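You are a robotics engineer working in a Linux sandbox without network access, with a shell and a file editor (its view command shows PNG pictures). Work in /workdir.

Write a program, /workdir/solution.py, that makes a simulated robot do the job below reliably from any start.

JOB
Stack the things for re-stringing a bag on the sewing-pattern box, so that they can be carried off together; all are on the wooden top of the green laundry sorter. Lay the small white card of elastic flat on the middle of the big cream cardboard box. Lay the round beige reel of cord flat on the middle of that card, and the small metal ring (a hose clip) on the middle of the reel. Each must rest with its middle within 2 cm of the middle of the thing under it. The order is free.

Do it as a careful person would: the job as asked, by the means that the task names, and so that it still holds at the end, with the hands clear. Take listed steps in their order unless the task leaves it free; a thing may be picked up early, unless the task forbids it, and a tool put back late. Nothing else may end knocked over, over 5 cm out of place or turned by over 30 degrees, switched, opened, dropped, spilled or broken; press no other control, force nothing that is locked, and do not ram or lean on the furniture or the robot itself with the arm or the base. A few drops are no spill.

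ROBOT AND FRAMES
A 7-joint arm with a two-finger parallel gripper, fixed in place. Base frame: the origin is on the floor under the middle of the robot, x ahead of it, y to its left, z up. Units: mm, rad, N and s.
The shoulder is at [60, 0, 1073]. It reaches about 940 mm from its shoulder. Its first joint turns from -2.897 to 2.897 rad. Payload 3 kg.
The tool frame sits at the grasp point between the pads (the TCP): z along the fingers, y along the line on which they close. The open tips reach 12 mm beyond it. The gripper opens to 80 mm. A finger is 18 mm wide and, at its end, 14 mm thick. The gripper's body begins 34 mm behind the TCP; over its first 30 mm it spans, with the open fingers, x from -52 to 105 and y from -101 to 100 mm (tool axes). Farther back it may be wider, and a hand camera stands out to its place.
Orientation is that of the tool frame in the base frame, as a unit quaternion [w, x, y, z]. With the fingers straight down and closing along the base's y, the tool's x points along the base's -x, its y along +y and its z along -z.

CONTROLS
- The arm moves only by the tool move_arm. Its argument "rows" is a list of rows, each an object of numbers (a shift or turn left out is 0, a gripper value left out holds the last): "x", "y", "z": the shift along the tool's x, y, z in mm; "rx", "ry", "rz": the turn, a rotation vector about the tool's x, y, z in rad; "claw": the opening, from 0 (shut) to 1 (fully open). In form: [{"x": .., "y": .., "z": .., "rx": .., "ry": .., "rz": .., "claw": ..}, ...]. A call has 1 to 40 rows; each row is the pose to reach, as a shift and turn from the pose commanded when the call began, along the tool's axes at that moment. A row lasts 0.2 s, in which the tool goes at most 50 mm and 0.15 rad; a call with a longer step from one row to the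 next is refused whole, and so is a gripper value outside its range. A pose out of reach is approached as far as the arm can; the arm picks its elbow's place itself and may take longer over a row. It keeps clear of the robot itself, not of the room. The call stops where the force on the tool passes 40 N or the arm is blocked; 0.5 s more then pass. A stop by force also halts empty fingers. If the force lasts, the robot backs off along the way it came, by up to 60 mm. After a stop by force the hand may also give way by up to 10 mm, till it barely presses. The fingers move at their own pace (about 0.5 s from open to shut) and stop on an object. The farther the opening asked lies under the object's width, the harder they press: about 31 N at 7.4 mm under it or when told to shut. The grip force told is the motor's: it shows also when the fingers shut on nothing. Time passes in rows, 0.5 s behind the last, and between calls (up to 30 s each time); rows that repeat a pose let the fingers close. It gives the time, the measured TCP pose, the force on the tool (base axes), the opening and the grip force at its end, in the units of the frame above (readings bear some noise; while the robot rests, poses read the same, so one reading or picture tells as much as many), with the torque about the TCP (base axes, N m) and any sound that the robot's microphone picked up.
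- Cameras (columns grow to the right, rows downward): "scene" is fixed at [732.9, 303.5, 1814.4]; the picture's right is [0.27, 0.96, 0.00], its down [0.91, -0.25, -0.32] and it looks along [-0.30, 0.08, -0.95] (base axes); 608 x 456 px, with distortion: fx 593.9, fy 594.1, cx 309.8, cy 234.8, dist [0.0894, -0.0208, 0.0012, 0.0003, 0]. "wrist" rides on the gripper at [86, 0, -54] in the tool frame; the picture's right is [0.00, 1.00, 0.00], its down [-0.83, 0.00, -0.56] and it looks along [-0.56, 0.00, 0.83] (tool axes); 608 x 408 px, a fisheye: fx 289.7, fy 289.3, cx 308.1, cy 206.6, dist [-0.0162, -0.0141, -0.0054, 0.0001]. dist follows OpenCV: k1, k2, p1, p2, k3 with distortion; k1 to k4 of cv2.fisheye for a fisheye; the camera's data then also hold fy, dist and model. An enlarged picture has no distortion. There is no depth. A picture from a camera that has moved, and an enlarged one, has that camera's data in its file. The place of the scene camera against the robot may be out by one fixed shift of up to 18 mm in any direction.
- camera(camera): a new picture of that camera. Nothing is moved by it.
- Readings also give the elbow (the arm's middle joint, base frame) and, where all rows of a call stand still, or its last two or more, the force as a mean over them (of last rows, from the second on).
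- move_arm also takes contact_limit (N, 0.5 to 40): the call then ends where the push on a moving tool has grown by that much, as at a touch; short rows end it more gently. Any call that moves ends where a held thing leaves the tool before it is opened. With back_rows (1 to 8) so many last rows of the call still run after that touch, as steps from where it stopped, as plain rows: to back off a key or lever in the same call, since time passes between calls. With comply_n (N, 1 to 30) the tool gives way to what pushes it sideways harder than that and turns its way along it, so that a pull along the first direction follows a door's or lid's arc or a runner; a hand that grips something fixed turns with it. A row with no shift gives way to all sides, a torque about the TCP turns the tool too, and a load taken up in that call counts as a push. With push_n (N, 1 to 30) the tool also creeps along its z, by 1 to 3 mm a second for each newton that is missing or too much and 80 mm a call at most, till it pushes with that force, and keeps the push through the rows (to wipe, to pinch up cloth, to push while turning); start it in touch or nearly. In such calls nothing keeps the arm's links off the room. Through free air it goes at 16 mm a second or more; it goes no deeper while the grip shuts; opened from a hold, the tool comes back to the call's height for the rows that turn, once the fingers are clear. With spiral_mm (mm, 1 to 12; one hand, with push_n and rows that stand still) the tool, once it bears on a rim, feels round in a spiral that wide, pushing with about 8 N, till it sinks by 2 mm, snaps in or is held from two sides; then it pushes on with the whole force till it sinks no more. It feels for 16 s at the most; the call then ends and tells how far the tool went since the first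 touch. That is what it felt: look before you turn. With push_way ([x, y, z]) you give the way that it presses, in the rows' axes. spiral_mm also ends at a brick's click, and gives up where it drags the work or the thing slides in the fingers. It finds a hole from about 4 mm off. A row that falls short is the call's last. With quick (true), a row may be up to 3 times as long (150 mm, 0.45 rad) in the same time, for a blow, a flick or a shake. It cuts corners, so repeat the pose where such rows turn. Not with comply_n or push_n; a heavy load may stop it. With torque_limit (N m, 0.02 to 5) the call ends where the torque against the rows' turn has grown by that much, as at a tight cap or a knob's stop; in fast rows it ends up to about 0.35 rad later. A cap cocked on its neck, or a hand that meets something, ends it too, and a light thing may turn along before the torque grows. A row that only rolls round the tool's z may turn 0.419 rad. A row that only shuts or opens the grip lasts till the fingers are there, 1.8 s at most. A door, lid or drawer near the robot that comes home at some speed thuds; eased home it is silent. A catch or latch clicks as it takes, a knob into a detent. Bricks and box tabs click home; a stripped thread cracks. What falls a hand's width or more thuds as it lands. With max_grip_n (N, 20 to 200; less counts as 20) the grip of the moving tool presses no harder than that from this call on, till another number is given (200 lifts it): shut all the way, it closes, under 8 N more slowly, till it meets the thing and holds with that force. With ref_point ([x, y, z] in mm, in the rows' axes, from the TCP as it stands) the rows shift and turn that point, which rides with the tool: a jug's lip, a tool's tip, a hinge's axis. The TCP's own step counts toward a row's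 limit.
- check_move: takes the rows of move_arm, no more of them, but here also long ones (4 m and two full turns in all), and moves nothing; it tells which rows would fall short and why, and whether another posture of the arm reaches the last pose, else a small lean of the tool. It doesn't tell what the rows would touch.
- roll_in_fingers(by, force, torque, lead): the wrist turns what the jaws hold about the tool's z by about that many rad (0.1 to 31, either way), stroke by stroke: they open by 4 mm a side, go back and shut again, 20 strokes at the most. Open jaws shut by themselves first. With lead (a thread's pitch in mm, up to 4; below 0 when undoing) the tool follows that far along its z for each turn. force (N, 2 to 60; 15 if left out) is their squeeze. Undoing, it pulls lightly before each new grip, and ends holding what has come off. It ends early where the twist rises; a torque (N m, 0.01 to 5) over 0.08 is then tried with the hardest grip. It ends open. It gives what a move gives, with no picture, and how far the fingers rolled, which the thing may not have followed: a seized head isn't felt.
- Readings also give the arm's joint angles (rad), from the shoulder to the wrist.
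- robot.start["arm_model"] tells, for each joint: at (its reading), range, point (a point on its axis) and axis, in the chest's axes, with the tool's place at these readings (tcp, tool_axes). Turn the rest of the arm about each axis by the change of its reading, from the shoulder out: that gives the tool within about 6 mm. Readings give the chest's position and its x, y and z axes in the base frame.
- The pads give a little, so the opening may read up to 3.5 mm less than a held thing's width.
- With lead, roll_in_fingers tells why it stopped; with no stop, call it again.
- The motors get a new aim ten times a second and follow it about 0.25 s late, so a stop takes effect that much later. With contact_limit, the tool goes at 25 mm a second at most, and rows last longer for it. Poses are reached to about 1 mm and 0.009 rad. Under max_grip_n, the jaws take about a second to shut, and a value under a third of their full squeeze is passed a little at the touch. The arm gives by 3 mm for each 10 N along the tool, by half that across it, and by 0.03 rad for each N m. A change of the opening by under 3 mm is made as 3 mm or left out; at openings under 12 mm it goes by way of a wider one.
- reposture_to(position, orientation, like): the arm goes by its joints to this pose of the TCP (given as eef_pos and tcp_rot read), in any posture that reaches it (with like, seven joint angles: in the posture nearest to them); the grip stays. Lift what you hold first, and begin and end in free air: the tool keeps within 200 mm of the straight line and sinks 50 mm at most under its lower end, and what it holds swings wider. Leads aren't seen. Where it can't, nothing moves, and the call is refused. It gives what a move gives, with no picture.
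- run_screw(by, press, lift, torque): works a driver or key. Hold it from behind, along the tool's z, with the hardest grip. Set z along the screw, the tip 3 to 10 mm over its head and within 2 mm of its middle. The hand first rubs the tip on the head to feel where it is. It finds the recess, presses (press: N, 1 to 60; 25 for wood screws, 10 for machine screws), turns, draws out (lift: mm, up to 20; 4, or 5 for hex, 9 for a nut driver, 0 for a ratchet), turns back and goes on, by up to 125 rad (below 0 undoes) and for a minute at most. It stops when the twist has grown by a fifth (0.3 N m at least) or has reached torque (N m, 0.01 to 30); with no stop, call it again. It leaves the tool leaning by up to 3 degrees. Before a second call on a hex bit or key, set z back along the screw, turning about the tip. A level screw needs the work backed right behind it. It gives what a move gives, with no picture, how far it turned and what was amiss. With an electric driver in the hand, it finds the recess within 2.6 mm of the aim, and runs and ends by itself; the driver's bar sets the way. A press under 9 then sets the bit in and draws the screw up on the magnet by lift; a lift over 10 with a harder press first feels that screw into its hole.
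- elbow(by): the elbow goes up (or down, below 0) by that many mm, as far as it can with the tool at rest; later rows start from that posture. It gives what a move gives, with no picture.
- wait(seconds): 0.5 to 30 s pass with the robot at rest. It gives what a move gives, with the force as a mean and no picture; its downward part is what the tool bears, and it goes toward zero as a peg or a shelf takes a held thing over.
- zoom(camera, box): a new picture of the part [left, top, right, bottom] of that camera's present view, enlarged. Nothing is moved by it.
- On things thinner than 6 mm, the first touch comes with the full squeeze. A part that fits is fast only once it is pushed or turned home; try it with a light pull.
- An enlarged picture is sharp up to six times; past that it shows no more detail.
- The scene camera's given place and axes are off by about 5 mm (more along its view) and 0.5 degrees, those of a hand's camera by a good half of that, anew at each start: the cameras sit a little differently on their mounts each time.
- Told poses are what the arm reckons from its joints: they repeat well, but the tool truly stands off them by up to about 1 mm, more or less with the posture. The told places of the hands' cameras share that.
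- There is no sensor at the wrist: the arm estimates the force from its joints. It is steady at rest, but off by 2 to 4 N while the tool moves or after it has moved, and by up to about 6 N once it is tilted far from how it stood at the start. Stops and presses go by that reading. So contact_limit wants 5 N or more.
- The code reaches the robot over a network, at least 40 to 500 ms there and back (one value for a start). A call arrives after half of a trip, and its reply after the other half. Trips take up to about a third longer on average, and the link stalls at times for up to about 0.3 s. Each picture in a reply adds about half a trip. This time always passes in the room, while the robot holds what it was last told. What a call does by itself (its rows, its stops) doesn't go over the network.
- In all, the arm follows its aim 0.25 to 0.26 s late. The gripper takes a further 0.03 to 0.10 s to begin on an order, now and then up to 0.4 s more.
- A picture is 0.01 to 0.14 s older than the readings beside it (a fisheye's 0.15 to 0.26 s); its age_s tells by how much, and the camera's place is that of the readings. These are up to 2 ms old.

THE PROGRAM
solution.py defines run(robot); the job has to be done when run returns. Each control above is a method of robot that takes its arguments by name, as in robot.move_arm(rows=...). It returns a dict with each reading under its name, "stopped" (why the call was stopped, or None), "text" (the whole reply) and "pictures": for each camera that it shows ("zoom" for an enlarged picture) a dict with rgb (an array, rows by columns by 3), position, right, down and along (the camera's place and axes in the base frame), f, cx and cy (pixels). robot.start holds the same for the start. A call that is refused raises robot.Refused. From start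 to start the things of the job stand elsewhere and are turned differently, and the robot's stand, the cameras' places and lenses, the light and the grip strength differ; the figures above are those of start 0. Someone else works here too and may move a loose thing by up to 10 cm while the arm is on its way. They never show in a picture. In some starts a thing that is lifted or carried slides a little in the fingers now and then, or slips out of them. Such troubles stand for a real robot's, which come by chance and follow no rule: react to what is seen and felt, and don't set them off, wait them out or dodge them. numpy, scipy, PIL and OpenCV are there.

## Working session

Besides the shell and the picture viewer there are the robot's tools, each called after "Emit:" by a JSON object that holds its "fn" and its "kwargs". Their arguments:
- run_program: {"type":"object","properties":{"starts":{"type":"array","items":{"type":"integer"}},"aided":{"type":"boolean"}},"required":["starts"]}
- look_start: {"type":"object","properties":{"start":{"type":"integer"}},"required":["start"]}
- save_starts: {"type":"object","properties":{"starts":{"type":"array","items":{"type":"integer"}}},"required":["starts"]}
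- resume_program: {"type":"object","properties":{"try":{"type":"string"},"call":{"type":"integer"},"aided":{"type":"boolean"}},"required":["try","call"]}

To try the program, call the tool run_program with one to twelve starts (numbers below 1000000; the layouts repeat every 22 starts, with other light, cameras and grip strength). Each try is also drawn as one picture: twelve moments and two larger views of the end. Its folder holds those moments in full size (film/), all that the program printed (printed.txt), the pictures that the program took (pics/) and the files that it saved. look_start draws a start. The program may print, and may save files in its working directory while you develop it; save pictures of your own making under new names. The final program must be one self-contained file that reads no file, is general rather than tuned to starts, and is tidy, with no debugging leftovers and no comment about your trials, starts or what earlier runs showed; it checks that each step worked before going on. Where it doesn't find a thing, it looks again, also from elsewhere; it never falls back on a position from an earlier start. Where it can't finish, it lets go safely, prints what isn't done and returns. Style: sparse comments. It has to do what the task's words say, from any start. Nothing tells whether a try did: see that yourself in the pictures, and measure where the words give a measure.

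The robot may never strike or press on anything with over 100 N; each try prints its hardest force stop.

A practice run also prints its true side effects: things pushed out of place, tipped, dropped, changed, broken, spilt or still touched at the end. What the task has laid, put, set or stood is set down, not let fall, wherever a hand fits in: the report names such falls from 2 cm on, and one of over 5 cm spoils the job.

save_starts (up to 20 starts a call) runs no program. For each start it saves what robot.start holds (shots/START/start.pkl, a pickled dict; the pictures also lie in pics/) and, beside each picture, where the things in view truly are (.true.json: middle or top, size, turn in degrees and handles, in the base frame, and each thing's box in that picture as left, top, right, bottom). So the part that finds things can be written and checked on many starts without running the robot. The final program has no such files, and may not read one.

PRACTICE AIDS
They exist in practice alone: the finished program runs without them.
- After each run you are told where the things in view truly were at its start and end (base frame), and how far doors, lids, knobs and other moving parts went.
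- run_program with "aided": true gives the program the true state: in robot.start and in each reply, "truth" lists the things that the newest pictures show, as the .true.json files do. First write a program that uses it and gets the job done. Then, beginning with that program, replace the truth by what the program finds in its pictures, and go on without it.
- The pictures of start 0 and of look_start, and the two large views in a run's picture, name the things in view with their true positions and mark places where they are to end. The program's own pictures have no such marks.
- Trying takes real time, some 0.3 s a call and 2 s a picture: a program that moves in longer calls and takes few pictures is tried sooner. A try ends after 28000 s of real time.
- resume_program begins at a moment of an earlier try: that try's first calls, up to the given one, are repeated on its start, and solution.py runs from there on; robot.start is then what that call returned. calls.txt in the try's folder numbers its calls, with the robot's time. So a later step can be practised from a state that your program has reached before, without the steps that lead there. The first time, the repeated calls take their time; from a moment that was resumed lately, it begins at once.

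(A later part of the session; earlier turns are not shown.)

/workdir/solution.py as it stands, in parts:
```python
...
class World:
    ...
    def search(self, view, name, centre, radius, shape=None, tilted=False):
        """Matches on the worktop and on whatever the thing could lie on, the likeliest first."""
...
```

```bash
cd /workdir && cat src/b_arm.py src/c_plan.py
```

```text
# ---------------------------------------------------------------- the arm

FULL_OPENING = 80.0
UPPER_ARM, FOREARM, FOREARM_BEND = 326.6, 392.8, 0.212
WRIST_BACK, WRIST_SIDE = 207.0, 88.0
EASY_STRETCH, MOST_STRETCH = 675.0, 712.0
ROLL_MARGIN = 0.3

# Boxes in the tool frame, as ranges of x, y and z.
PALM = [((-22, 22), (y, y + 26), (-64, -33)) for y in np.linspace(-103, 77, 8)]
HAND_BODY = [
    ((-22, 22), (-103, 104), (-134, -33)),
    ((-31, 31), (-86, 86), (-126, -64)),
    ((-52, -24), (-18, 18), (-82, -42)),
    ((24, 80), (-10, 10), (-98, -66)),
    ((-41, 41), (-75, 0), (-153, -108)),
    ((-45, 45), (-45, 45), (-290, -126)),
]
CAMERA_BODY = ((-12.5, 12.5), (-16, 16), (-24, 0))
CAMERA_PLACE, CAMERA_TILT = (86, 0, -54), Rotation.from_euler("y", -0.595)


def finger_boxes(opening):
    inner = opening / 2
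    return [(x, sorted((side * (inner + near), side * (inner + far))), z) for side in (-1, 1)
            for x, near, far, z in (((-9, 9), 0, 15, (-5, 12)), ((-11, 11), 6, 27, (-34, -5)))]


def surface(boxes, spacing):
    points = []
    for box in boxes:
        lattice = combinations(*[np.linspace(a, b, int((b - a) / spacing) + 2) for a, b in box])
        points.append(lattice[(lattice[..., None] == np.array(box)).any((1, 2))])
    return np.vstack(points)


HAND_POINTS = np.vstack([surface(HAND_BODY, 12), CAMERA_TILT.apply(surface([CAMERA_BODY], 12)) + CAMERA_PLACE])


def orientation(poses):
    poses = np.asarray(poses)
    return Rotation.from_euler("ZY", np.stack([poses[..., 3], np.pi - poses[..., 4]], -1))


def carried(poses, points):
    """Points of the tool frame in the base frame, for each pose."""
    return points @ orientation(poses).as_matrix().transpose(0, 2, 1) + poses[:, None, :3]


def raised(pose, by):
    return pose + np.array([0, 0, by, 0, 0])


def tip_depth(lean):
    return 12 * np.cos(lean) + 9 * np.abs(np.sin(lean))


def wrapped(angle, period=2 * np.pi):
    return (angle + period / 2) % period - period / 2


def between(start, end, step, turn):
    count = int(max(length((end - start)[:3]) / step, length((end - start)[3:]) / turn)) + 1
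    return np.linspace(start, end, count + 1)[1:]


class Arm:
    """The robot's controls in terms of hand poses, and a model of its reach."""

    def __init__(self, robot):
        self.robot = robot
        self.reading = robot.start
        model = robot.start["arm_model"]
        self.shoulder = np.add(robot.start["chest position"], model["point"][0])
        self.roll_range = np.add(model["range"][-1], (ROLL_MARGIN, -ROLL_MARGIN))

    @property
    def position(self):
        return np.array(self.reading["eef_pos"], float)

    @property
    def rotation(self):
        return Rotation.from_quat(np.roll(self.reading["tcp_rot"], -1))

    @property
    def opening(self):
        return self.reading["opening"]

    @property
    def pose(self):
        _, y, z = self.rotation.as_matrix().T
        rough = self.bearing(self.position) - self.reading["joint angles"][-1]
        heading = rough + wrapped(np.arctan2(-y[0], y[1]) - rough)
        return np.array([*self.position, heading, np.arctan2(z[:2] @ unit(heading), -z[2])])

    def is_at(self, pose, within, angle):
        miss = np.abs(pose - self.pose)
        return length(miss[:3]) < within and miss[3:].max() < angle

    def grips(self, width):
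        return abs(self.opening - width) < 9 and self.reading["gripper_force"] > 3

    def bearing(self, points):
        return np.arctan2(points[..., 1] - self.shoulder[1], points[..., 0] - self.shoulder[0])

    def unwound(self, xy, headings):
        """The same headings, by whole turns nearest to the middle of the last joint's range."""
        middle = self.bearing(xy) - self.roll_range.mean()
        return middle + wrapped(headings - middle)

    def posture(self, poses):
        """The wrist's and the elbow's places and the last joint's angle, with the elbow up."""
        x, y, z = orientation(poses).as_matrix().transpose(2, 0, 1)
        forward = at_height(unit(self.bearing(poses)), 0.0)
        for _ in range(5):
            side = forward - z * (forward * z).sum(1, keepdims=True)
            side /= length(side)[:, None]
            wrist = poses[:, :3] - WRIST_BACK * z - WRIST_SIDE * side
            span, outward = length(wrist - self.shoulder), unit(self.bearing(wrist))
            fold = np.arccos(np.clip((span ** 2 + FOREARM ** 2 - UPPER_ARM ** 2) / (2 * span * FOREARM), -1, 1))
            pitch = np.arcsin((wrist[:, 2] - self.shoulder[2]) / span) - fold
            forward = at_height(outward * np.cos(pitch - FOREARM_BEND)[:, None], np.sin(pitch - FOREARM_BEND))
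        elbow = wrist - FOREARM * at_height(outward * np.cos(pitch)[:, None], np.sin(pitch))
        rough = self.bearing(poses) - poses[:, 3]
        return wrist, elbow, rough + wrapped(np.arctan2((side * y).sum(1), -(side * x).sum(1)) - rough)

    def stretch(self, poses):
        """From shoulder to wrist; endless where the last joint cannot turn so far."""
        wrist, _, roll = self.posture(poses)
        turnable = (roll > self.roll_range[0]) & (roll < self.roll_range[1])
        return np.where(turnable, length(wrist - self.shoulder), np.inf)

    def rows(self, poses):
        back = self.rotation.inv()
        steps = np.hstack([back.apply(poses[:, :3] - self.position), (back * orientation(poses)).as_rotvec()])
        return [dict(zip(("x", "y", "z", "rx", "ry", "rz"), step.tolist())) for step in steps]

    def follow(self, poses, **limits):
        """Returns why the arm stopped early, or None."""
        for part in np.array_split(poses, len(poses) // 25 + 1):
            self.reading = self.robot.move_arm(rows=self.rows(np.vstack([part, part[-1]])), **limits)
            if self.reading["stopped"]:
                break
        return self.reading["stopped"]

    def move(self, goal, step=40.0, turn=0.12, **limits):
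        return self.follow(between(self.pose, goal, step, turn), **limits)

    def set_opening(self, opening, **limits):
        rows = [{"claw": float(np.clip(opening / FULL_OPENING, 0, 1))}] * 3
        self.reading = self.robot.move_arm(rows=rows, **limits)


# ---------------------------------------------------------------- what is known of the room

TALL = SORTER_HEIGHT + 35  # what reaches higher stands in the palm's way


class World:
    """The latest known places of the things, kept up to date from pictures."""

    def __init__(self):
        self.things = {}
        self.worktop = None
        self.cartons = []
        self.printed = None
        self.fallen = set()  # these may lie tilted or upside down

    def riders(self, name):
        """The things that rest on this one, directly or not."""
        base = self.things.get(name)
        return [t for t in self.things.values()
                if base and t.foot >= base.top - 1 and base.block.beside(t.xy) < 5]

    def is_covered(self, name):
        base = self.things[name]
        return any(t.top > base.top and base.block.beside(t.xy) < t.shape.half[0] for t in self.things.values())

    def resting_height(self, name, xy):
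        height = np.where(self.worktop.holds(xy, -15), SORTER_HEIGHT, 0.0)
        above = [name, DISH] + [rider.name for rider in self.riders(name)]
        for other in self.things.values():
            if name in STACK[1:] and other.name not in above:
                height = np.maximum(height, other.top * (other.block.beside(xy) < 0))
        return height

    def search(self, view, name, centre, radius, shape=None, tilted=False):
        """Matches on the worktop and on whatever the thing could lie on, the likeliest first."""
        view = view.without_purple()
        clutter = [t.block for t in self.things.values() if t.name == DISH != name] + self.cartons
        slack = 5 * unit(np.arange(4) * np.pi / 2)

        def allowed(foot):
            return lambda xy: np.all([np.any([self.resting_height(name, xy + d) == foot for d in slack], 0)]
                                     + [block.beside(xy) > 0 for block in clutter], 0)

        found = []
        for foot in np.unique(self.resting_height(name, square_grid(centre, radius, 8.0))):
            on_lid = name == CARD and foot == self.things[BOX].top
            if not 0 < foot < view.position[2] - (60 if on_lid else 30):
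                continue
            if name in self.fallen or not on_lid:
                found += matches(view, name, foot, centre, radius, allowed(foot), shape, tilted)
            if on_lid and self.printed is not None and not tilted:
                found += card_on_lid(view, self.things[BOX], self.printed)
        return sorted(found, key=lambda thing: -thing.score)

    def refind(self, view, name, radius, centre=None):
        """Look for a thing, by default round its last place; note and return it if it shows."""
        old, riders = self.things.get(name), self.riders(name)
        view = view.without([rider.hull(2) for rider in riders])
        guises = [(False, None)]
        if name in self.fallen:
            guises = itertools.product((False, True), (None, REEL_UNDERSIDE) if name == REEL else (None,))
        found = []
        for tilted, shape in guises:
            if not any(thing.score > 0.12 for thing in found):
                found += self.search(view, name, old.xy if centre is None else centre, radius, shape, tilted)
        new = max(found, key=lambda thing: thing.score, default=None)
        if new is None or new.score < 0:
            return None
        self.things[name] = new
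        if name == CLIP:
            new.yaw = housing_yaw(view, new)
        if name == BOX:
            for rider in riders:
                turn = new.yaw - old.yaw
                self.things[rider.name] = replace(rider, xy=new.xy + turned(rider.xy - old.xy, turn),
                                                  yaw=rider.yaw + turn)
        return new

    def clip_spots(self, view, centre, radius):
        yield from self.search(view, CLIP, centre, radius, CLIP_SPOT)[:3]
        yield from self.search(view, CLIP, centre, min(radius, NEARBY))[:3]

    def on_edge(self, view, name, centre):
        known = [t.hull(3) for t in self.things.values() if t.name != name] + [c.hull(10) for c in self.cartons]
        return find_on_edge(view.without(known), name, self.worktop, centre)

    def obstacles(self, without):
        wall = Block(self.worktop.point(SORTER_DEPTH + WALL_GAP + 500, 0.0), self.worktop.heading, (500, 5000), 5000)
        return [wall] + self.cartons + [t.block for t in self.things.values() if t.name != without]

    def can_slide(self, thing, shift):
        """Whether the thing stays on the worktop and meets nothing along this shift."""
        swept = thing.hull()[:, :2] + np.linspace(0, shift, 20)[:, None]
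        gaps = [block.beside(swept).min(1) for block in self.obstacles(thing.name)]
        return self.is_inland(thing.xy + shift) and all(gap.min() > min(gap[0] - 1, 6) for gap in gaps)

    def openness(self, xy):
        """Grows with the distance from each tall thing near by."""
        return sum(np.log(np.clip(block.beside(xy), 1, 130)) for block in self.obstacles(None) if block.top > TALL)

    def is_inland(self, xy):
        """Well away from the worktop's edges; its ends are known only by what stands on it."""
        top = self.worktop
        spans = [top.along(block.hull()[:, :2] - self.things[BOX].xy) for block in self.obstacles(None)[1:]]
        near_sides = [np.clip(0, span.min(), span.max()) for span in spans]
        along = top.along(xy - self.things[BOX].xy)
        return top.holds(xy, 45) & (along > min(near_sides) - 70) & (along < max(near_sides) + 70)

    def free_spots(self, thing):
        """Places to put a thing down, the roomy and near ones first."""
        depth, along = combinations(np.arange(70, 260, 30), np.arange(-360, 361, 30)).T
        spots = self.worktop.point(depth, along + self.worktop.along(self.things[BOX].xy))
        room = np.min([block.beside(spots) - (125 if block.top > TALL else 80)
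                       for block in self.obstacles(thing.name)], 0)
        merit = 10 * np.minimum(room, 0) - length(spots - thing.xy) + 1e4 * self.is_inland(spots)
        return spots[np.argsort(-merit)[:20]]


# ---------------------------------------------------------------- planning

TIP_GAP = 1.5
PALM_ROOM = 26.0
HOVER = 75.0
SET_DOWN_HOVER = 35.0
TIGHT_CLEARANCE, USUAL_CLEARANCE, AMPLE_CLEARANCE = 1.0, 6.0, 26.0
MOST_COST = 24.0
LEANS = np.radians(np.arange(-45, 31, 5))
TOPPLING_LEAN = 0.5
GRASP_LEEWAY = {CARD: 12.0, REEL: 4.0, CLIP: 3.5}  # how far off its middle a thing may be taken
PRESS_LEEWAY = {CARD: 20.0, REEL: 22.0, CLIP: 9.0}
FINGERTIP_ASIDE = FULL_OPENING / 2 + 7
SAFE_HEIGHT = SORTER_HEIGHT + CARTON_HEIGHT + 45


def approach_opening(thing):
    return min(FULL_OPENING, 2 * thing.shape.half[0] + 22 + 6 * thing.on_edge)


def pinches_elastic(thing, headings):
    """Whether the fingers would stand on the card's ends and close lengthwise, on the elastic alone."""
    return (thing.name == CARD) & (np.abs(wrapped(headings - thing.yaw, np.pi)) < np.pi / 4)


@dataclass
class Hold:
    """A thing as it lay, and the pose in which the hand took it."""
    thing: Thing
    grasp: np.ndarray

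    @property
    def ahead(self):
        """From the TCP to the thing's middle; sideways the fingers centre it."""
        return (self.thing.xy - self.grasp[:2]) @ unit(self.grasp[3])

    def at(self, pose):
        return replace(self.thing, xy=pose[:2] + self.ahead * unit(pose[3]),
                       foot=self.thing.foot + pose[2] - self.grasp[2], yaw=self.thing.yaw + pose[3] - self.grasp[3])

    def poses_to_set(self, xy, foot, headings):
        tcp = at_height(xy - self.ahead * unit(headings), foot + self.grasp[2] - self.thing.foot)
        lean = self.grasp[4] - self.thing.on_edge * np.copysign(TOPPLING_LEAN, self.grasp[4])
        return np.column_stack([tcp, headings, np.full(len(headings), lean)])

    def points(self, margin=0.0):
        return orientation(self.grasp).inv().apply(self.at(self.grasp).hull(margin) - self.grasp[:3])


class Planner:
    """Chooses poses and paths that are in reach and clear of the room."""

    def __init__(self, arm, world):
        self.arm, self.world = arm, world
        self.least_clearance = USUAL_CLEARANCE
        self.failed = []  # poses that have been tried in vain

    def clearance(self, poses, opening, without=None, level=0.0, load=None):
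        """Least distance to anything; the fingers may come near what is no higher than the level."""
        wrist, elbow, _ = self.arm.posture(poses)
        forearm = np.linspace(wrist, elbow, 6, axis=1)
        hand = carried(poses, HAND_POINTS)
        tips = surface(finger_boxes(opening), 9)
        tips = carried(poses, tips if load is None else np.vstack([tips, load]))
        gaps = [2 * (hand[..., 2].min(1) - SORTER_HEIGHT) - USUAL_CLEARANCE]
        for block in self.world.obstacles(without):
            gaps.append(block.distance(forearm).min(1) - 70)
            if block.beside(poses[:, :2]).min() < 300:
                gaps.append(block.distance(hand).min(1))
                if block.top > level + 1:
                    gaps.append(block.distance(tips).min(1) + 3)
        return np.min(gaps, 0)

    def room(self, poses, hold):
        return self.clearance(np.atleast_2d(poses), self.arm.opening, load=hold.points() if hold else None).min()

    def cost(self, poses, hover, opening, name, level):
        """How awkward it is to come down to each pose; endless where it cannot be done."""
        stretch = np.maximum(self.arm.stretch(poses), self.arm.stretch(raised(poses, hover)))
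        cost = np.full(len(poses), np.inf)
        in_reach = np.flatnonzero(stretch < MOST_STRETCH)
        for start in range(0, len(in_reach), 200):
            part = in_reach[start:start + 200]
            clearance = self.clearance(poses[part], opening, name, level)
            cost[part] = (np.where(clearance < self.least_clearance, np.inf, 0)
                          + (np.maximum(AMPLE_CLEARANCE - clearance, 0) / 8) ** 2
                          + (np.maximum(stretch[part] - EASY_STRETCH, 0) / 20) ** 2)
        return cost + 4 * np.minimum(self.failures(poses), 2)

    def failures(self, poses):
        return sum((np.abs(poses - pose) < (20, 20, 10, 0.3, 0.3)).all(-1) for pose in self.failed)

    def headings(self, xy):
        return self.arm.unwound(xy, self.world.worktop.heading + np.radians(np.arange(0, 360, 10)))

    def set_down(self, hold, xy, foot, heading):
        """The best pose to set the held thing down there, and its cost."""
        poses = hold.poses_to_set(xy, foot, np.r_[heading, self.headings(xy)])
        cost = self.cost(poses, SET_DOWN_HOVER, approach_opening(hold.thing), hold.thing.name, foot)
        cost += 0.3 * np.abs(poses[:, 3] - heading)
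        return poses[cost.argmin()], cost.min()

    def grasps(self, thing):
        """Poses in which the fingers would close on the thing, and how little each is liked."""
        headings, ahead, aside = self.headings(thing.xy), [0] if thing.on_edge else [0, -1, 1], [0]
        if not thing.shape.round:
            headings = self.arm.unwound(thing.xy, thing.yaw + np.arange(1, 5, 1 + thing.on_edge) * np.pi / 2)
        if thing.shape is SHAPES[CARD]:
            aside = [0, -0.5, 0.5]
        heading, lean, ahead, aside = combinations(headings, LEANS, ahead, aside).T
        pinch = pinches_elastic(thing, heading)
        xy = thing.xy + turned(np.column_stack([ahead, aside]) * GRASP_LEEWAY[thing.name], heading)
        z = np.maximum(thing.foot + np.where(pinch, CARD_PLATE, TIP_GAP) + tip_depth(lean), thing.top - PALM_ROOM)
        dislike = (lean / 0.35) ** 2 + 1.5 * ahead ** 2 + 4 * aside ** 2 + pinch * (3 + (lean / 0.2) ** 2)
        if thing.shape is SHAPES[CLIP]:  # the pads should miss the screw housing, or else meet it squarely
            dislike += np.interp(np.degrees(np.abs(wrapped(heading - thing.yaw, np.pi))),
                                 (25, 36, 45, 70, 80, 90), (0, 0.5, 8, 8, 4, 3))
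        return np.column_stack([xy, z, heading, lean]), dislike

    def grasp(self, thing, xy, foot):
        """The best pose, or None, to take the thing in so that it can be set down there, and its cost."""
        poses, cost = self.grasps(thing)
        cost += self.cost(poses, HOVER, approach_opening(thing), thing.name, thing.foot)
        cost += 0.3 * np.abs(poses[:, 3] - self.arm.pose[3])
        if length(self.arm.position - at_height(thing.xy, thing.top + HOVER)) < 40:  # hovering: keep this way
            cost += 1.5 * (np.abs(poses[:, 3:] - self.arm.pose[3:]) > (0.09, 0.04)).any(1)
        best, least = None, MOST_COST
        for lean in sorted(LEANS, key=abs):
            i = np.where(poses[:, 4] == lean, cost, np.inf).argmin()
            if poses[i, 4] == lean and cost[i] < least:
                total = cost[i] + self.set_down(Hold(thing, poses[i]), xy, foot, poses[i, 3])[1]
                if total < least:
                    best, least = poses[i], total
        return best, least

    def presses(self, thing):
        """The best poses, of various headings and leans, with one tip of the open hand on top of the thing."""
        spokes = [(0, 0), *(PRESS_LEEWAY[thing.name] * unit(self.world.worktop.heading + np.arange(8) * np.pi / 4))]
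        heading, lean, side, spoke = combinations(self.headings(thing.xy), LEANS, (-1, 1), range(len(spokes))).T
        xy = thing.xy + np.array(spokes)[spoke.astype(int)] + FINGERTIP_ASIDE * unit(heading + side * np.pi / 2)
        poses = np.column_stack([xy, thing.top + tip_depth(lean), heading, lean])
        cost = self.cost(poses, HOVER, FULL_OPENING, thing.name, thing.foot) + (lean / 0.5) ** 2 + 0.5 * (spoke > 0)
        best = cost.reshape(-1, len(spokes)).argmin(1) + np.arange(0, len(cost), len(spokes))
        best = best[np.argsort(cost[best])[:40]]
        return poses[best], cost[best]

    def slide(self, thing, xy, foot):
        """Two poses, or None, between which a fingertip draws the thing to where it can be taken or has more room."""
        presses, press_cost = self.presses(thing)
        options, halfway = [], []
        for distance, way in combinations((30, 60, 100, 150, 210), np.arange(12) * np.pi / 6):
            shift = distance * unit(self.world.worktop.heading + way)
            if len(options) == 6 or not self.world.can_slide(thing, shift):
                continue
            path = [presses + np.r_[part * shift, 0, 0, 0] for part in np.linspace(0, 1, int(distance / 25) + 2)[1:]]
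            cost = press_cost + np.max([self.cost(p, HOVER, FULL_OPENING, thing.name, thing.foot) for p in path], 0)
            if np.isfinite(cost.min()):
                grasp, grasp_cost = self.grasp(replace(thing, xy=thing.xy + shift), xy, foot)
                effort, stroke = cost.min() / 2 + distance / 40, (presses[cost.argmin()], path[-1][cost.argmin()])
                gain = self.world.openness(thing.xy + shift) - self.world.openness(thing.xy)
                if grasp is not None:
                    options.append((effort + grasp_cost, stroke))
                elif gain > 0.2:
                    halfway.append((effort - 10 * gain, stroke))
        return min(options or halfway or [(0, None)], key=lambda option: option[0])[1]

    def overlook(self, xy, turn=0.0):
        """A pose above everything from which the wrist camera sees this place well."""
        bearing, worktop = self.arm.bearing(xy), self.world.worktop
        back, aside = combinations(np.arange(0, 400, 20), np.arange(0, 160, 20)).T
        places = xy - back[:, None] * unit(bearing) - aside[:, None] * unit(worktop.heading)
        most, least = self.arm.bearing(places) - (self.arm.roll_range + (0.05, -0.05))[:, None]
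        poses = np.column_stack([at_height(places, SAFE_HEIGHT), np.clip(bearing + turn, least, most), 0 * back])
        fine = (self.arm.stretch(poses) < EASY_STRETCH + 20) & (worktop.depth(places) < SORTER_DEPTH - 145)
        return poses[np.where(fine, length(places - xy), 1e4 - back - aside).argmin()]

    def routes(self, start, goal):
        yield [goal]
        worktop, lowest = self.world.worktop, max(start[2], goal[2])
        for z in np.arange(lowest, max(SAFE_HEIGHT + 25, lowest + 1), 25):
            for pull in (0, 50, 100, 160):
                corners = []
                for pose in (start, goal):
                    back = np.clip(worktop.depth(pose[:2]) - 110, 0, pull)
                    corners.append(np.array([*(pose[:2] - back * unit(worktop.heading)), z, *pose[3:]]))
                first, last = corners
                yield [first, last, goal]
                yield [first, np.r_[first[:3], last[3:]], last, goal]
                yield [raised(start, z - start[2]), np.r_[last[:3], first[3:]], last, goal]

    def route(self, goal, hold):
        """Corners of the lowest way to the goal that keeps clear of everything."""
        start = self.arm.pose
        ends = np.array([start, goal])
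        wanted = min(self.room(ends, hold) - 2, 20)
        reach = max(self.arm.stretch(ends).max() + 1, MOST_STRETCH)
        best, widest = None, min(wanted, 3)
        for corners in self.routes(start, goal):
            poses = np.vstack([between(a, b, 15, 0.12) for a, b in zip([start] + corners, corners)])
            if self.arm.stretch(poses).max() > reach:
                continue
            room = self.room(poses, hold)
            if room >= wanted:
                return corners
            if room > widest:
                best, widest = corners, room
        if best is None:
            raise Trouble("there is no clear way for the hand")
        return best
```

```bash
cd /workdir && head -c 29000 src/d_job.py
```

```text
# ---------------------------------------------------------------- the job

NEARBY = 130.0  # how far round its last place a thing is first looked for
WELL_CENTRED, CENTRED = 11.0, 16.0
GRIP_FORCE = {CARD: 20.0, REEL: 30.0, CLIP: 25.0}
TOUCH_FORCE, BUMP_FORCE, JAM_FORCE = 6.0, 10.0, 15.0
MOST_STEPS = 20


class Job:
    def __init__(self, robot):
        self.robot = robot
        self.arm = Arm(robot)
        self.world = World()
        self.planner = Planner(self.arm, self.world)
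        self.things = self.world.things
        self.mount = np.zeros((2, 3))
        self.overviews = []
        self.doubted = []
        self.hold = None
        self.slipped = None
        self.laid = 0  # how many things lie in the stack on the box

    # Looking

    def picture(self, camera):
        return self.robot.camera(camera=camera)["pictures"][camera]

    def enlarged(self, camera, view, thing, radius):
        middle = at_height(thing.xy, thing.top)
        size = np.array(view.open.shape[::-1])
        half = np.clip(radius / view.pixel_size(middle), size[0] / 12, size[1] / 3)
        centre = np.clip(view.pixels(middle), half, size - half)
        box = [int(v) for v in (*(centre - half), *(centre + half))]
        return self.robot.zoom(camera=camera, box=box)["pictures"]["zoom"]

    def wrist_view(self, picture=None):
        tool = self.arm.rotation
        parts = [surface([[(a - 3, b + 3) for a, b in box]], 20) for box in finger_boxes(self.arm.opening) + PALM]
        if self.hold:
            parts.append(self.hold.points(4))
        view = View(picture or self.picture("wrist")).remounted(*tool.apply(self.mount))
        return view.without([tool.apply(part) + self.arm.position for part in parts])

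    def look_for(self, name, view, centre=None, radius=NEARBY):
        """Find a thing in a wrist picture; the small clip is confirmed in enlargements."""
        if name != CLIP:
            return self.world.refind(view, name, radius, centre)
        known = [self.things[CLIP]] if centre is None else []
        centre = known[0].xy if known else centre
        for spot in itertools.chain(known, self.world.clip_spots(view, centre, radius)):
            if self.world.refind(self.wrist_view(self.enlarged("wrist", view, spot, 55)), CLIP, 35, spot.xy):
                return self.things[CLIP]
        return None

    def look_in_scene(self, name, view):
        """Find a thing roughly, anywhere in a scene picture."""
        centre = self.things[BOX].xy
        if name != CLIP:
            return self.world.refind(view, name, 700, centre)
        for spot in self.world.search(view, CLIP, centre, 700, CLIP_SPOT)[:8]:
            if self.world.refind(View(self.enlarged("scene", view, spot, 50)), CLIP, 20, spot.xy):
                return self.things[CLIP]
        return None

    def stand_back(self, bearing):
        """A pose that leaves the scene camera a free view."""
        return np.array([*(self.arm.shoulder[:2] + 340 * unit(bearing)), SAFE_HEIGHT + 30, bearing, 0.0])

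    def look_over(self, xy, turn=0.0):
        """Take a picture from above this place, and bring its surroundings up to date."""
        self.travel(self.planner.overlook(xy, turn))
        view = self.wrist_view()
        self.refresh(view, [BOX, DISH] + STACK[self.laid + 1:-1], 300)
        self.note_room(view)
        if DISH not in self.things:
            self.look_for(DISH, self.overviews[-1], xy, 200)
        return view

    def refresh(self, view, names, within):
        for name in names:
            if name in self.things and length(self.things[name].xy - self.arm.position[:2]) < within:
                self.look_for(name, view)

    def note_room(self, view):
        self.overviews.append(view.without([thing.hull(5) for thing in self.things.values()]))
        worktop = self.world.worktop
        centre = worktop.point(SORTER_DEPTH / 2, worktop.along(self.arm.position[:2]))
        self.world.worktop = find_worktop(self.overviews[:12], centre,
                                          worktop.heading + np.radians(np.arange(-1.2, 1.3, 0.2)),
                                          np.arange(-30, 30) - SORTER_DEPTH / 2) or worktop
        self.world.cartons = find_cartons(self.overviews[-6:], self.world.worktop, centre)

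    def look_round_cartons(self, xy):
        """See cartons near this place from further sides, since the room they hide counts as taken."""
        worktop = self.world.worktop
        near = [carton for carton in self.world.cartons if carton.beside(xy) < 150]
        if near and worktop.depth(xy) < SORTER_DEPTH - 90:
            self.look_over(xy - 110 * unit(worktop.heading))
        if near and worktop.depth(xy) > SORTER_DEPTH - 150:
            self.look_over(xy, np.pi - np.copysign(0.5, worktop.along(near[0].xy - xy)))

    def survey(self):
        """Rough places of everything from the scene camera."""
        if self.arm.position[2] < SAFE_HEIGHT:
            self.rise(SAFE_HEIGHT - self.arm.position[2])
        view = View(self.robot.start["pictures"]["scene"])
        aim = view.position + view.axes[2] * (SORTER_HEIGHT - view.position[2]) / view.axes[2, 2]
        for side in (0, -1, 1):
            if side:
                self.arm.move(self.stand_back(self.arm.bearing(aim) + 0.8 * side))
                view = View(self.picture("scene"))
            found = matches(view, BOX, SORTER_HEIGHT, aim[:2], 650)
            if found and found[0].score > 0:
                break
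        else:
            raise Lost(f"the {BOX} is nowhere to be seen")
        box = self.things[BOX] = found[0]
        headings = self.arm.bearing(box.xy) + np.radians(np.arange(-80, 80, 0.5))
        self.world.worktop = find_worktop([view], box.xy, headings, np.arange(-SORTER_DEPTH, 0))
        if self.world.worktop is None:
            raise Lost("the edges of the sorter's top do not show")
        self.world.cartons = find_cartons([view], self.world.worktop, box.xy)
        for name in (DISH, CARD, REEL, CLIP):
            self.look_in_scene(name, view.without([thing.hull() for thing in self.things.values()]))

    def calibrate(self):
        """Above the bare lid: find how the wrist camera sits, and note the lid's print."""
        for turn in (0.0, 0.5, -0.5, 1.0, -1.0):
            self.travel(self.planner.overlook(self.things[BOX].xy, turn))
            view = self.wrist_view()
            found = matches(view, BOX, SORTER_HEIGHT, self.things[BOX].xy, NEARBY)
            if not found:
                continue
            mount = mounting_error(view, self.arm.position, self.arm.rotation, self.arm.opening, found[0])
            if mount is None:
                continue
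            view = view.remounted(*self.arm.rotation.apply(mount))
            box = self.look_for(BOX, view)
            if box and self.arm.is_at(self.planner.overlook(box.xy, turn), 60, np.pi):
                self.mount, self.world.printed = mount, lid_print(view, box)
                self.overviews.append(view.without([box.hull(5)]))
                self.look_over(self.world.worktop.point(30.0, self.world.worktop.along(box.xy)))
                return
        raise Lost(f"the wrist camera does not show the {BOX}")

    def inspect(self, name, xy, turn=0.0, radius=NEARBY):
        """Look for a thing from above this place."""
        view = self.look_over(xy, turn)
        expected = name in self.things and length(self.things[name].xy - xy) < 30
        if self.look_for(name, view, None if expected else xy, radius):
            return True
        lump = name in self.world.fallen and self.world.on_edge(view, name, xy)
        if not lump:
            return False
        bearing = self.arm.bearing(lump.xy)
        turn = np.copysign(1.7, bearing - self.world.worktop.heading)
        view = self.look_over(lump.xy + CAMERA_PLACE[0] * unit(bearing + turn), turn)
        thing = self.look_for(name, view, lump.xy, 40) or self.world.on_edge(view, name, lump.xy)
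        if thing:
            self.things[name] = thing
        return bool(thing)

    def locate(self, name):
        """Get a near sight of a thing: where it was, where the scene camera shows it, or anywhere."""
        for turn in (0.0, 1.2, -1.2):
            if name in self.things and self.inspect(name, self.things[name].xy, turn):
                return
        worktop = self.world.worktop
        for side in (-1, 1):
            self.travel(self.stand_back(worktop.heading + 0.6 * side))
            if self.look_in_scene(name, View(self.picture("scene"))) and self.inspect(name, self.things[name].xy):
                return
        if name != BOX:
            self.world.fallen.add(name)
        for along, depth in combinations((0, 180, 360, -180, -360, -500, 500), (100, 280)):
            if self.inspect(name, worktop.point(depth, along + worktop.along(self.arm.shoulder[:2])), radius=170):
                return
        raise Lost(f"the {name} is nowhere to be seen")

    # Moving

    def travel(self, goal):
        for corner in self.planner.route(goal, self.hold):
            if self.arm.is_at(corner, 2.5, 0.02):
                continue
            step = np.clip(self.planner.room(corner, self.hold), 10, 20 if self.hold else 40)
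            stopped = self.arm.move(corner, step)
            self.check_hold()
            if stopped or not self.arm.is_at(corner, 15, 0.1):
                raise Trouble(f"the arm did not get where it was sent ({stopped})")

    def lower_to(self, pose, step, force):
        """Go down to the pose; True if a touch, near it or felt twice at the same height, ended that."""
        for _ in range(6):
            before = self.arm.position[2]
            stopped = self.arm.move(pose, step, contact_limit=force)
            self.check_hold()
            if not stopped:
                return False
            if before - self.arm.position[2] < 2 or self.arm.position[2] - pose[2] < 7:
                break
        return True

    def come_down(self, pose, step, force, goal, overshoot=0.0):
        """Lower the empty hand on its way to the goal, and remember the goal if something is in the way."""
        self.lower_to(raised(pose, -overshoot), step, force)
        if self.arm.position[2] > pose[2] + 3:
            self.planner.failed.append(goal)
            raise Trouble("the hand met something on its way down")

    def rise(self, by):
        self.arm.move(raised(self.arm.pose, by), 12)
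        self.check_hold()

    def check_hold(self):
        if self.hold and not self.arm.grips(2 * self.hold.thing.shape.half[0]):
            lost, self.hold = self.hold.at(self.arm.pose), None
            foot = max(self.world.resting_height(lost.name, lost.xy), SORTER_HEIGHT)
            self.things[lost.name] = replace(lost, foot=foot, on_edge=False)
            self.world.fallen.add(lost.name)
            self.slipped = lost.name
            raise Trouble(f"the {lost.name} is not in the fingers")

    # Handling

    def hover(self, name, xy, foot):
        """Bring the hand over the pose in which to take a thing, choosing it anew from nearer; returns it."""
        for looks in range(6):
            grasp = self.planner.grasp(self.things[name], xy, foot)[0]
            if grasp is None:
                raise Trouble(f"the hand does not fit round the {name}")
            settled = looks and self.arm.is_at(raised(grasp, HOVER), 15, 0.2)
            self.travel(raised(grasp, HOVER))
            if settled or self.things[name].on_edge:
                return grasp
            view = self.wrist_view()
            self.refresh(view, [BOX], 260)
            if not self.look_for(name, view):
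                self.doubt(self.things[name])
        raise Trouble(f"the {name} does not keep still")

    def check_unmoved(self, thing):
        if not thing.on_edge:
            now = self.look_for(thing.name, self.wrist_view(), radius=20)
            if not now or length(now.xy - thing.xy) > 6:
                self.doubt(thing)

    def doubt(self, thing):
        """Break off to look again from above, unless that has already shown the thing in this place."""
        self.things[thing.name] = thing
        if not any(length(thing.xy - xy) < 6 for xy in self.doubted):
            self.doubted.append(thing.xy)
            raise Trouble(f"the {thing.name} does not show where it was")

    def pick(self, name, xy, foot):
        """Take a thing in a way that lets the hand set it down at that place."""
        self.arm.set_opening(approach_opening(self.things[name]))
        grasp = self.hover(name, xy, foot)
        thing = self.things[name]
        self.come_down(raised(grasp, min(thing.shape.height, 38) + 6), 5, BUMP_FORCE, grasp)
        self.check_unmoved(thing)
        if pinches_elastic(thing, grasp[3]):
            self.come_down(grasp, 1.5, TOUCH_FORCE, grasp, overshoot=4)
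        else:
            self.come_down(grasp, 3, TOUCH_FORCE, grasp)
        self.arm.set_opening(0, max_grip_n=GRIP_FORCE[name])
        self.hold = Hold(thing, self.arm.pose)
        del self.things[name]
        self.check_hold()
        self.rise(25)

    def slide_free(self, name, xy, foot):
        """Draw a thing out of a narrow place with one fingertip."""
        thing = self.things[name]
        plan = self.planner.slide(thing, xy, foot)
        if plan is None and self.planner.least_clearance == TIGHT_CLEARANCE:
            raise Lost(f"the hand cannot get at the {name}")
        if plan is None:
            self.planner.least_clearance = TIGHT_CLEARANCE
            raise Trouble(f"the {name} lies in a tight place")
        start, end = plan
        self.arm.set_opening(FULL_OPENING)
        self.travel(raised(start, HOVER))
        self.come_down(raised(start, 12), 5, BUMP_FORCE, start)
        self.check_unmoved(thing)
        self.come_down(start, 1.5, TOUCH_FORCE, start, overshoot=5)
        start[2] = end[2] = self.arm.position[2] - 2
        self.arm.move(start)
        self.arm.move(end, 4, contact_limit=JAM_FORCE)
        self.things[name] = replace(thing, xy=thing.xy + self.arm.position[:2] - start[:2])
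        self.rise(SET_DOWN_HOVER)

    def touch_down(self, pose):
        """Lower the held thing until it bears on something."""
        give = 15 if self.hold.thing.on_edge else 6
        self.travel(raised(pose, 16))
        if not self.lower_to(raised(pose, -give), 1.5, TOUCH_FORCE) and self.arm.position[2] < pose[2] - give + 1.5:
            raise Trouble(f"nothing bears the {self.hold.thing.name}")

    def release(self, foot):
        thing, self.hold = self.hold.at(self.arm.pose), None
        self.things[thing.name] = replace(thing, foot=foot, on_edge=False)
        self.arm.set_opening(self.arm.opening + 6)
        self.rise(3)  # so that the opening tips do not drag what lies under them
        self.arm.set_opening(approach_opening(thing))
        self.rise(SET_DOWN_HOVER)

    def sees_base(self, name, view):
        """Whether the top of the stack shows in this picture, in its place on the box."""
        if not self.look_for(BOX, view):
            return False
        expected = self.things[name]
        if name == BOX or (self.look_for(name, view, radius=30) and length(self.things[name].xy - expected.xy) < 8):
            return True
        self.things[name] = expected
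        return False

    def lay_on(self, under):
        name, looked_from_above = self.hold.thing.name, False
        for looks in range(8):
            target = self.things[under]
            pose, cost = self.planner.set_down(self.hold, target.xy, target.top, self.arm.pose[3])
            if not np.isfinite(cost):
                raise Trouble(f"the {name} cannot be brought to the {under} in this grip")
            if looks and self.arm.is_at(raised(pose, SET_DOWN_HOVER), 12, 0.2):
                self.touch_down(pose)
                if not self.look_for(BOX, self.wrist_view()) or length(self.things[under].xy - target.xy) < 8:
                    self.release(target.top)
                    self.laid += 1
                    return
                self.rise(SET_DOWN_HOVER)
                continue
            self.travel(raised(pose, SET_DOWN_HOVER))
            if not self.sees_base(under, self.wrist_view()) and not looked_from_above:
                looked_from_above = True
                if not self.sees_base(under, self.look_over(self.things[BOX].xy)):
                    raise Trouble(f"the {under} is no longer where it was")
        raise Trouble(f"the {under} does not keep still")

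    def put_aside(self, spots):
        for xy in spots:
            pose, cost = self.planner.set_down(self.hold, xy, SORTER_HEIGHT, self.arm.pose[3])
            if np.isfinite(cost):
                self.travel(raised(pose, SET_DOWN_HOVER))
                self.touch_down(pose)
                self.release(SORTER_HEIGHT)
                return
        raise Trouble(f"there is no room to put the {self.hold.thing.name} down")

    def move_aside(self, name):
        """Lay a thing flat on a free part of the worktop."""
        spots = self.world.free_spots(self.things[name])[:18:3]
        for xy in spots:
            if self.planner.grasp(self.things[name], xy, SORTER_HEIGHT)[0] is not None:
                self.pick(name, xy, SORTER_HEIGHT)
                self.put_aside([xy])
                return
        self.slide_free(name, spots[0], SORTER_HEIGHT)

    def let_go(self):
        """Get the hand empty and clear without dropping anything."""
        try:
            if self.hold:
                self.rise(20)
                self.put_aside(self.world.free_spots(self.hold.thing))
        except Trouble as trouble:
            print(f"Could not put it aside: {trouble}.")
        if self.hold:
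            pose = self.arm.pose
            self.arm.move(raised(pose, SORTER_HEIGHT - self.hold.at(pose).foot - 3), 3, contact_limit=BUMP_FORCE)
            self.release(self.hold.at(self.arm.pose).foot)
        self.rise(np.clip(SAFE_HEIGHT - self.arm.position[2], 0, 40))

    # Stacking

    def is_centred(self, name, within):
        thing, under = self.things[name], self.things[STACK[STACK.index(name) - 1]]
        return abs(thing.foot - under.top) < 2 and length(thing.xy - under.xy) < within

    def check_stack(self):
        """Look at the stack, and count as laid only what lies well in it."""
        unseen = [BOX] + [name for name in STACK[1:self.laid + 1] if not self.world.is_covered(name)]
        for turn in (0.0, 0.8, -0.8):
            self.travel(self.planner.overlook(self.things[BOX].xy, turn))
            view = self.wrist_view()
            if self.look_for(BOX, view):
                if STACK[self.laid] == CLIP:
                    self.look_for(REEL, view, radius=30)
                unseen = [name for name in unseen if name != BOX and not self.look_for(name, view)]
            if not unseen:
                break
        self.note_room(view)
        if BOX in unseen:
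            self.locate(BOX)
            raise Trouble(f"the {BOX} was not where it had been")
        for level, name in enumerate(STACK[1:self.laid + 1]):
            if name in unseen or not self.is_centred(name, CENTRED if level + 1 < self.laid else WELL_CENTRED):
                self.world.fallen.update(unseen)
                self.laid = level
                raise Trouble(f"the {name} does not lie well on the {STACK[level]}")

    def advance(self):
        """Lay the next thing on the stack, or first deal with what hinders that."""
        under, name, *later = STACK[self.laid:]
        in_the_way = [t for t in self.world.riders(name) + self.world.riders(BOX) if t.name in later]
        if in_the_way:
            name = max(in_the_way, key=lambda t: t.foot).name
        self.locate(name)
        self.look_round_cartons(self.things[name].xy)
        thing, base = self.things[name], self.things[under]
        if in_the_way or thing.on_edge:
            self.move_aside(name)
        elif self.planner.grasp(thing, base.xy, base.top)[0] is None:
            self.slide_free(name, base.xy, base.top)
        else:
            self.pick(name, base.xy, base.top)
            self.lay_on(under)

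    def stack(self):
        self.survey()
        self.calibrate()
        for _ in range(MOST_STEPS):
            try:
                if self.slipped:
                    self.locate(self.slipped)
                    self.slipped = None
                if self.laid:
                    self.check_stack()
                if self.laid == len(STACK) - 1:
                    return
                self.advance()
            except Lost:
                raise
            except (Trouble, self.robot.Refused) as trouble:
                print(f"Trying again: {trouble}.")
                self.let_go()
        raise Trouble("too many tries")


def run(robot):
    job = Job(robot)
    try:
        job.stack()
        print("Done: the card, the reel and the hose clip are stacked on the box.")
    except (Trouble, robot.Refused) as trouble:
        job.let_go()
        pending = STACK[job.laid + 1:] or [CLIP]
        print(f"Not done: {trouble}. Not known to be stacked: {', '.join(pending)}.")
```

```bash
cd /workdir && tail -c +29001 src/d_job.py; cat lg.sh
```

```text
#!/bin/bash
# lg.sh run from to
sed -n "${2:-1},${3:-400}p" runs/$1/log.txt | sed 's/ q7 [-0-9. ]*st/ st/; s/stopped in row//; s/; the comm.*//; s/the force on the tool changed by as much as was asked/TOUCH/' | cut -c1-150
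```

```bash
cd /workdir && python3 - <<'E'
import ast,re,collections
s=open('solution.py').read()
t=ast.parse(s)
names=set()
for n in ast.walk(t):
    if isinstance(n,(ast.FunctionDef,ast.ClassDef)): names.add(n.name)
    if isinstance(n,ast.Name) and isinstance(n.ctx,ast.Store): names.add(n.id)
    if isinstance(n,ast.Attribute) and isinstance(n.ctx,ast.Store): names.add(n.attr)
    if isinstance(n,ast.arg): names.add(n.arg)
    if isinstance(n,ast.alias): names.add(n.asname or n.name)
c=collections.Counter(re.findall(r'\w+',s))
print([n for n in names if c[n]<2])
print([l for l in s.splitlines() if re.search(r'open\(|truth|debug|pickle',l)])
E
cp solution.py final_candidate_2.py; md5sum solution.py
```

```text
['run']
[]
dcd64d8a3f601c10b159d1db5fbc6d4f  solution.py
```

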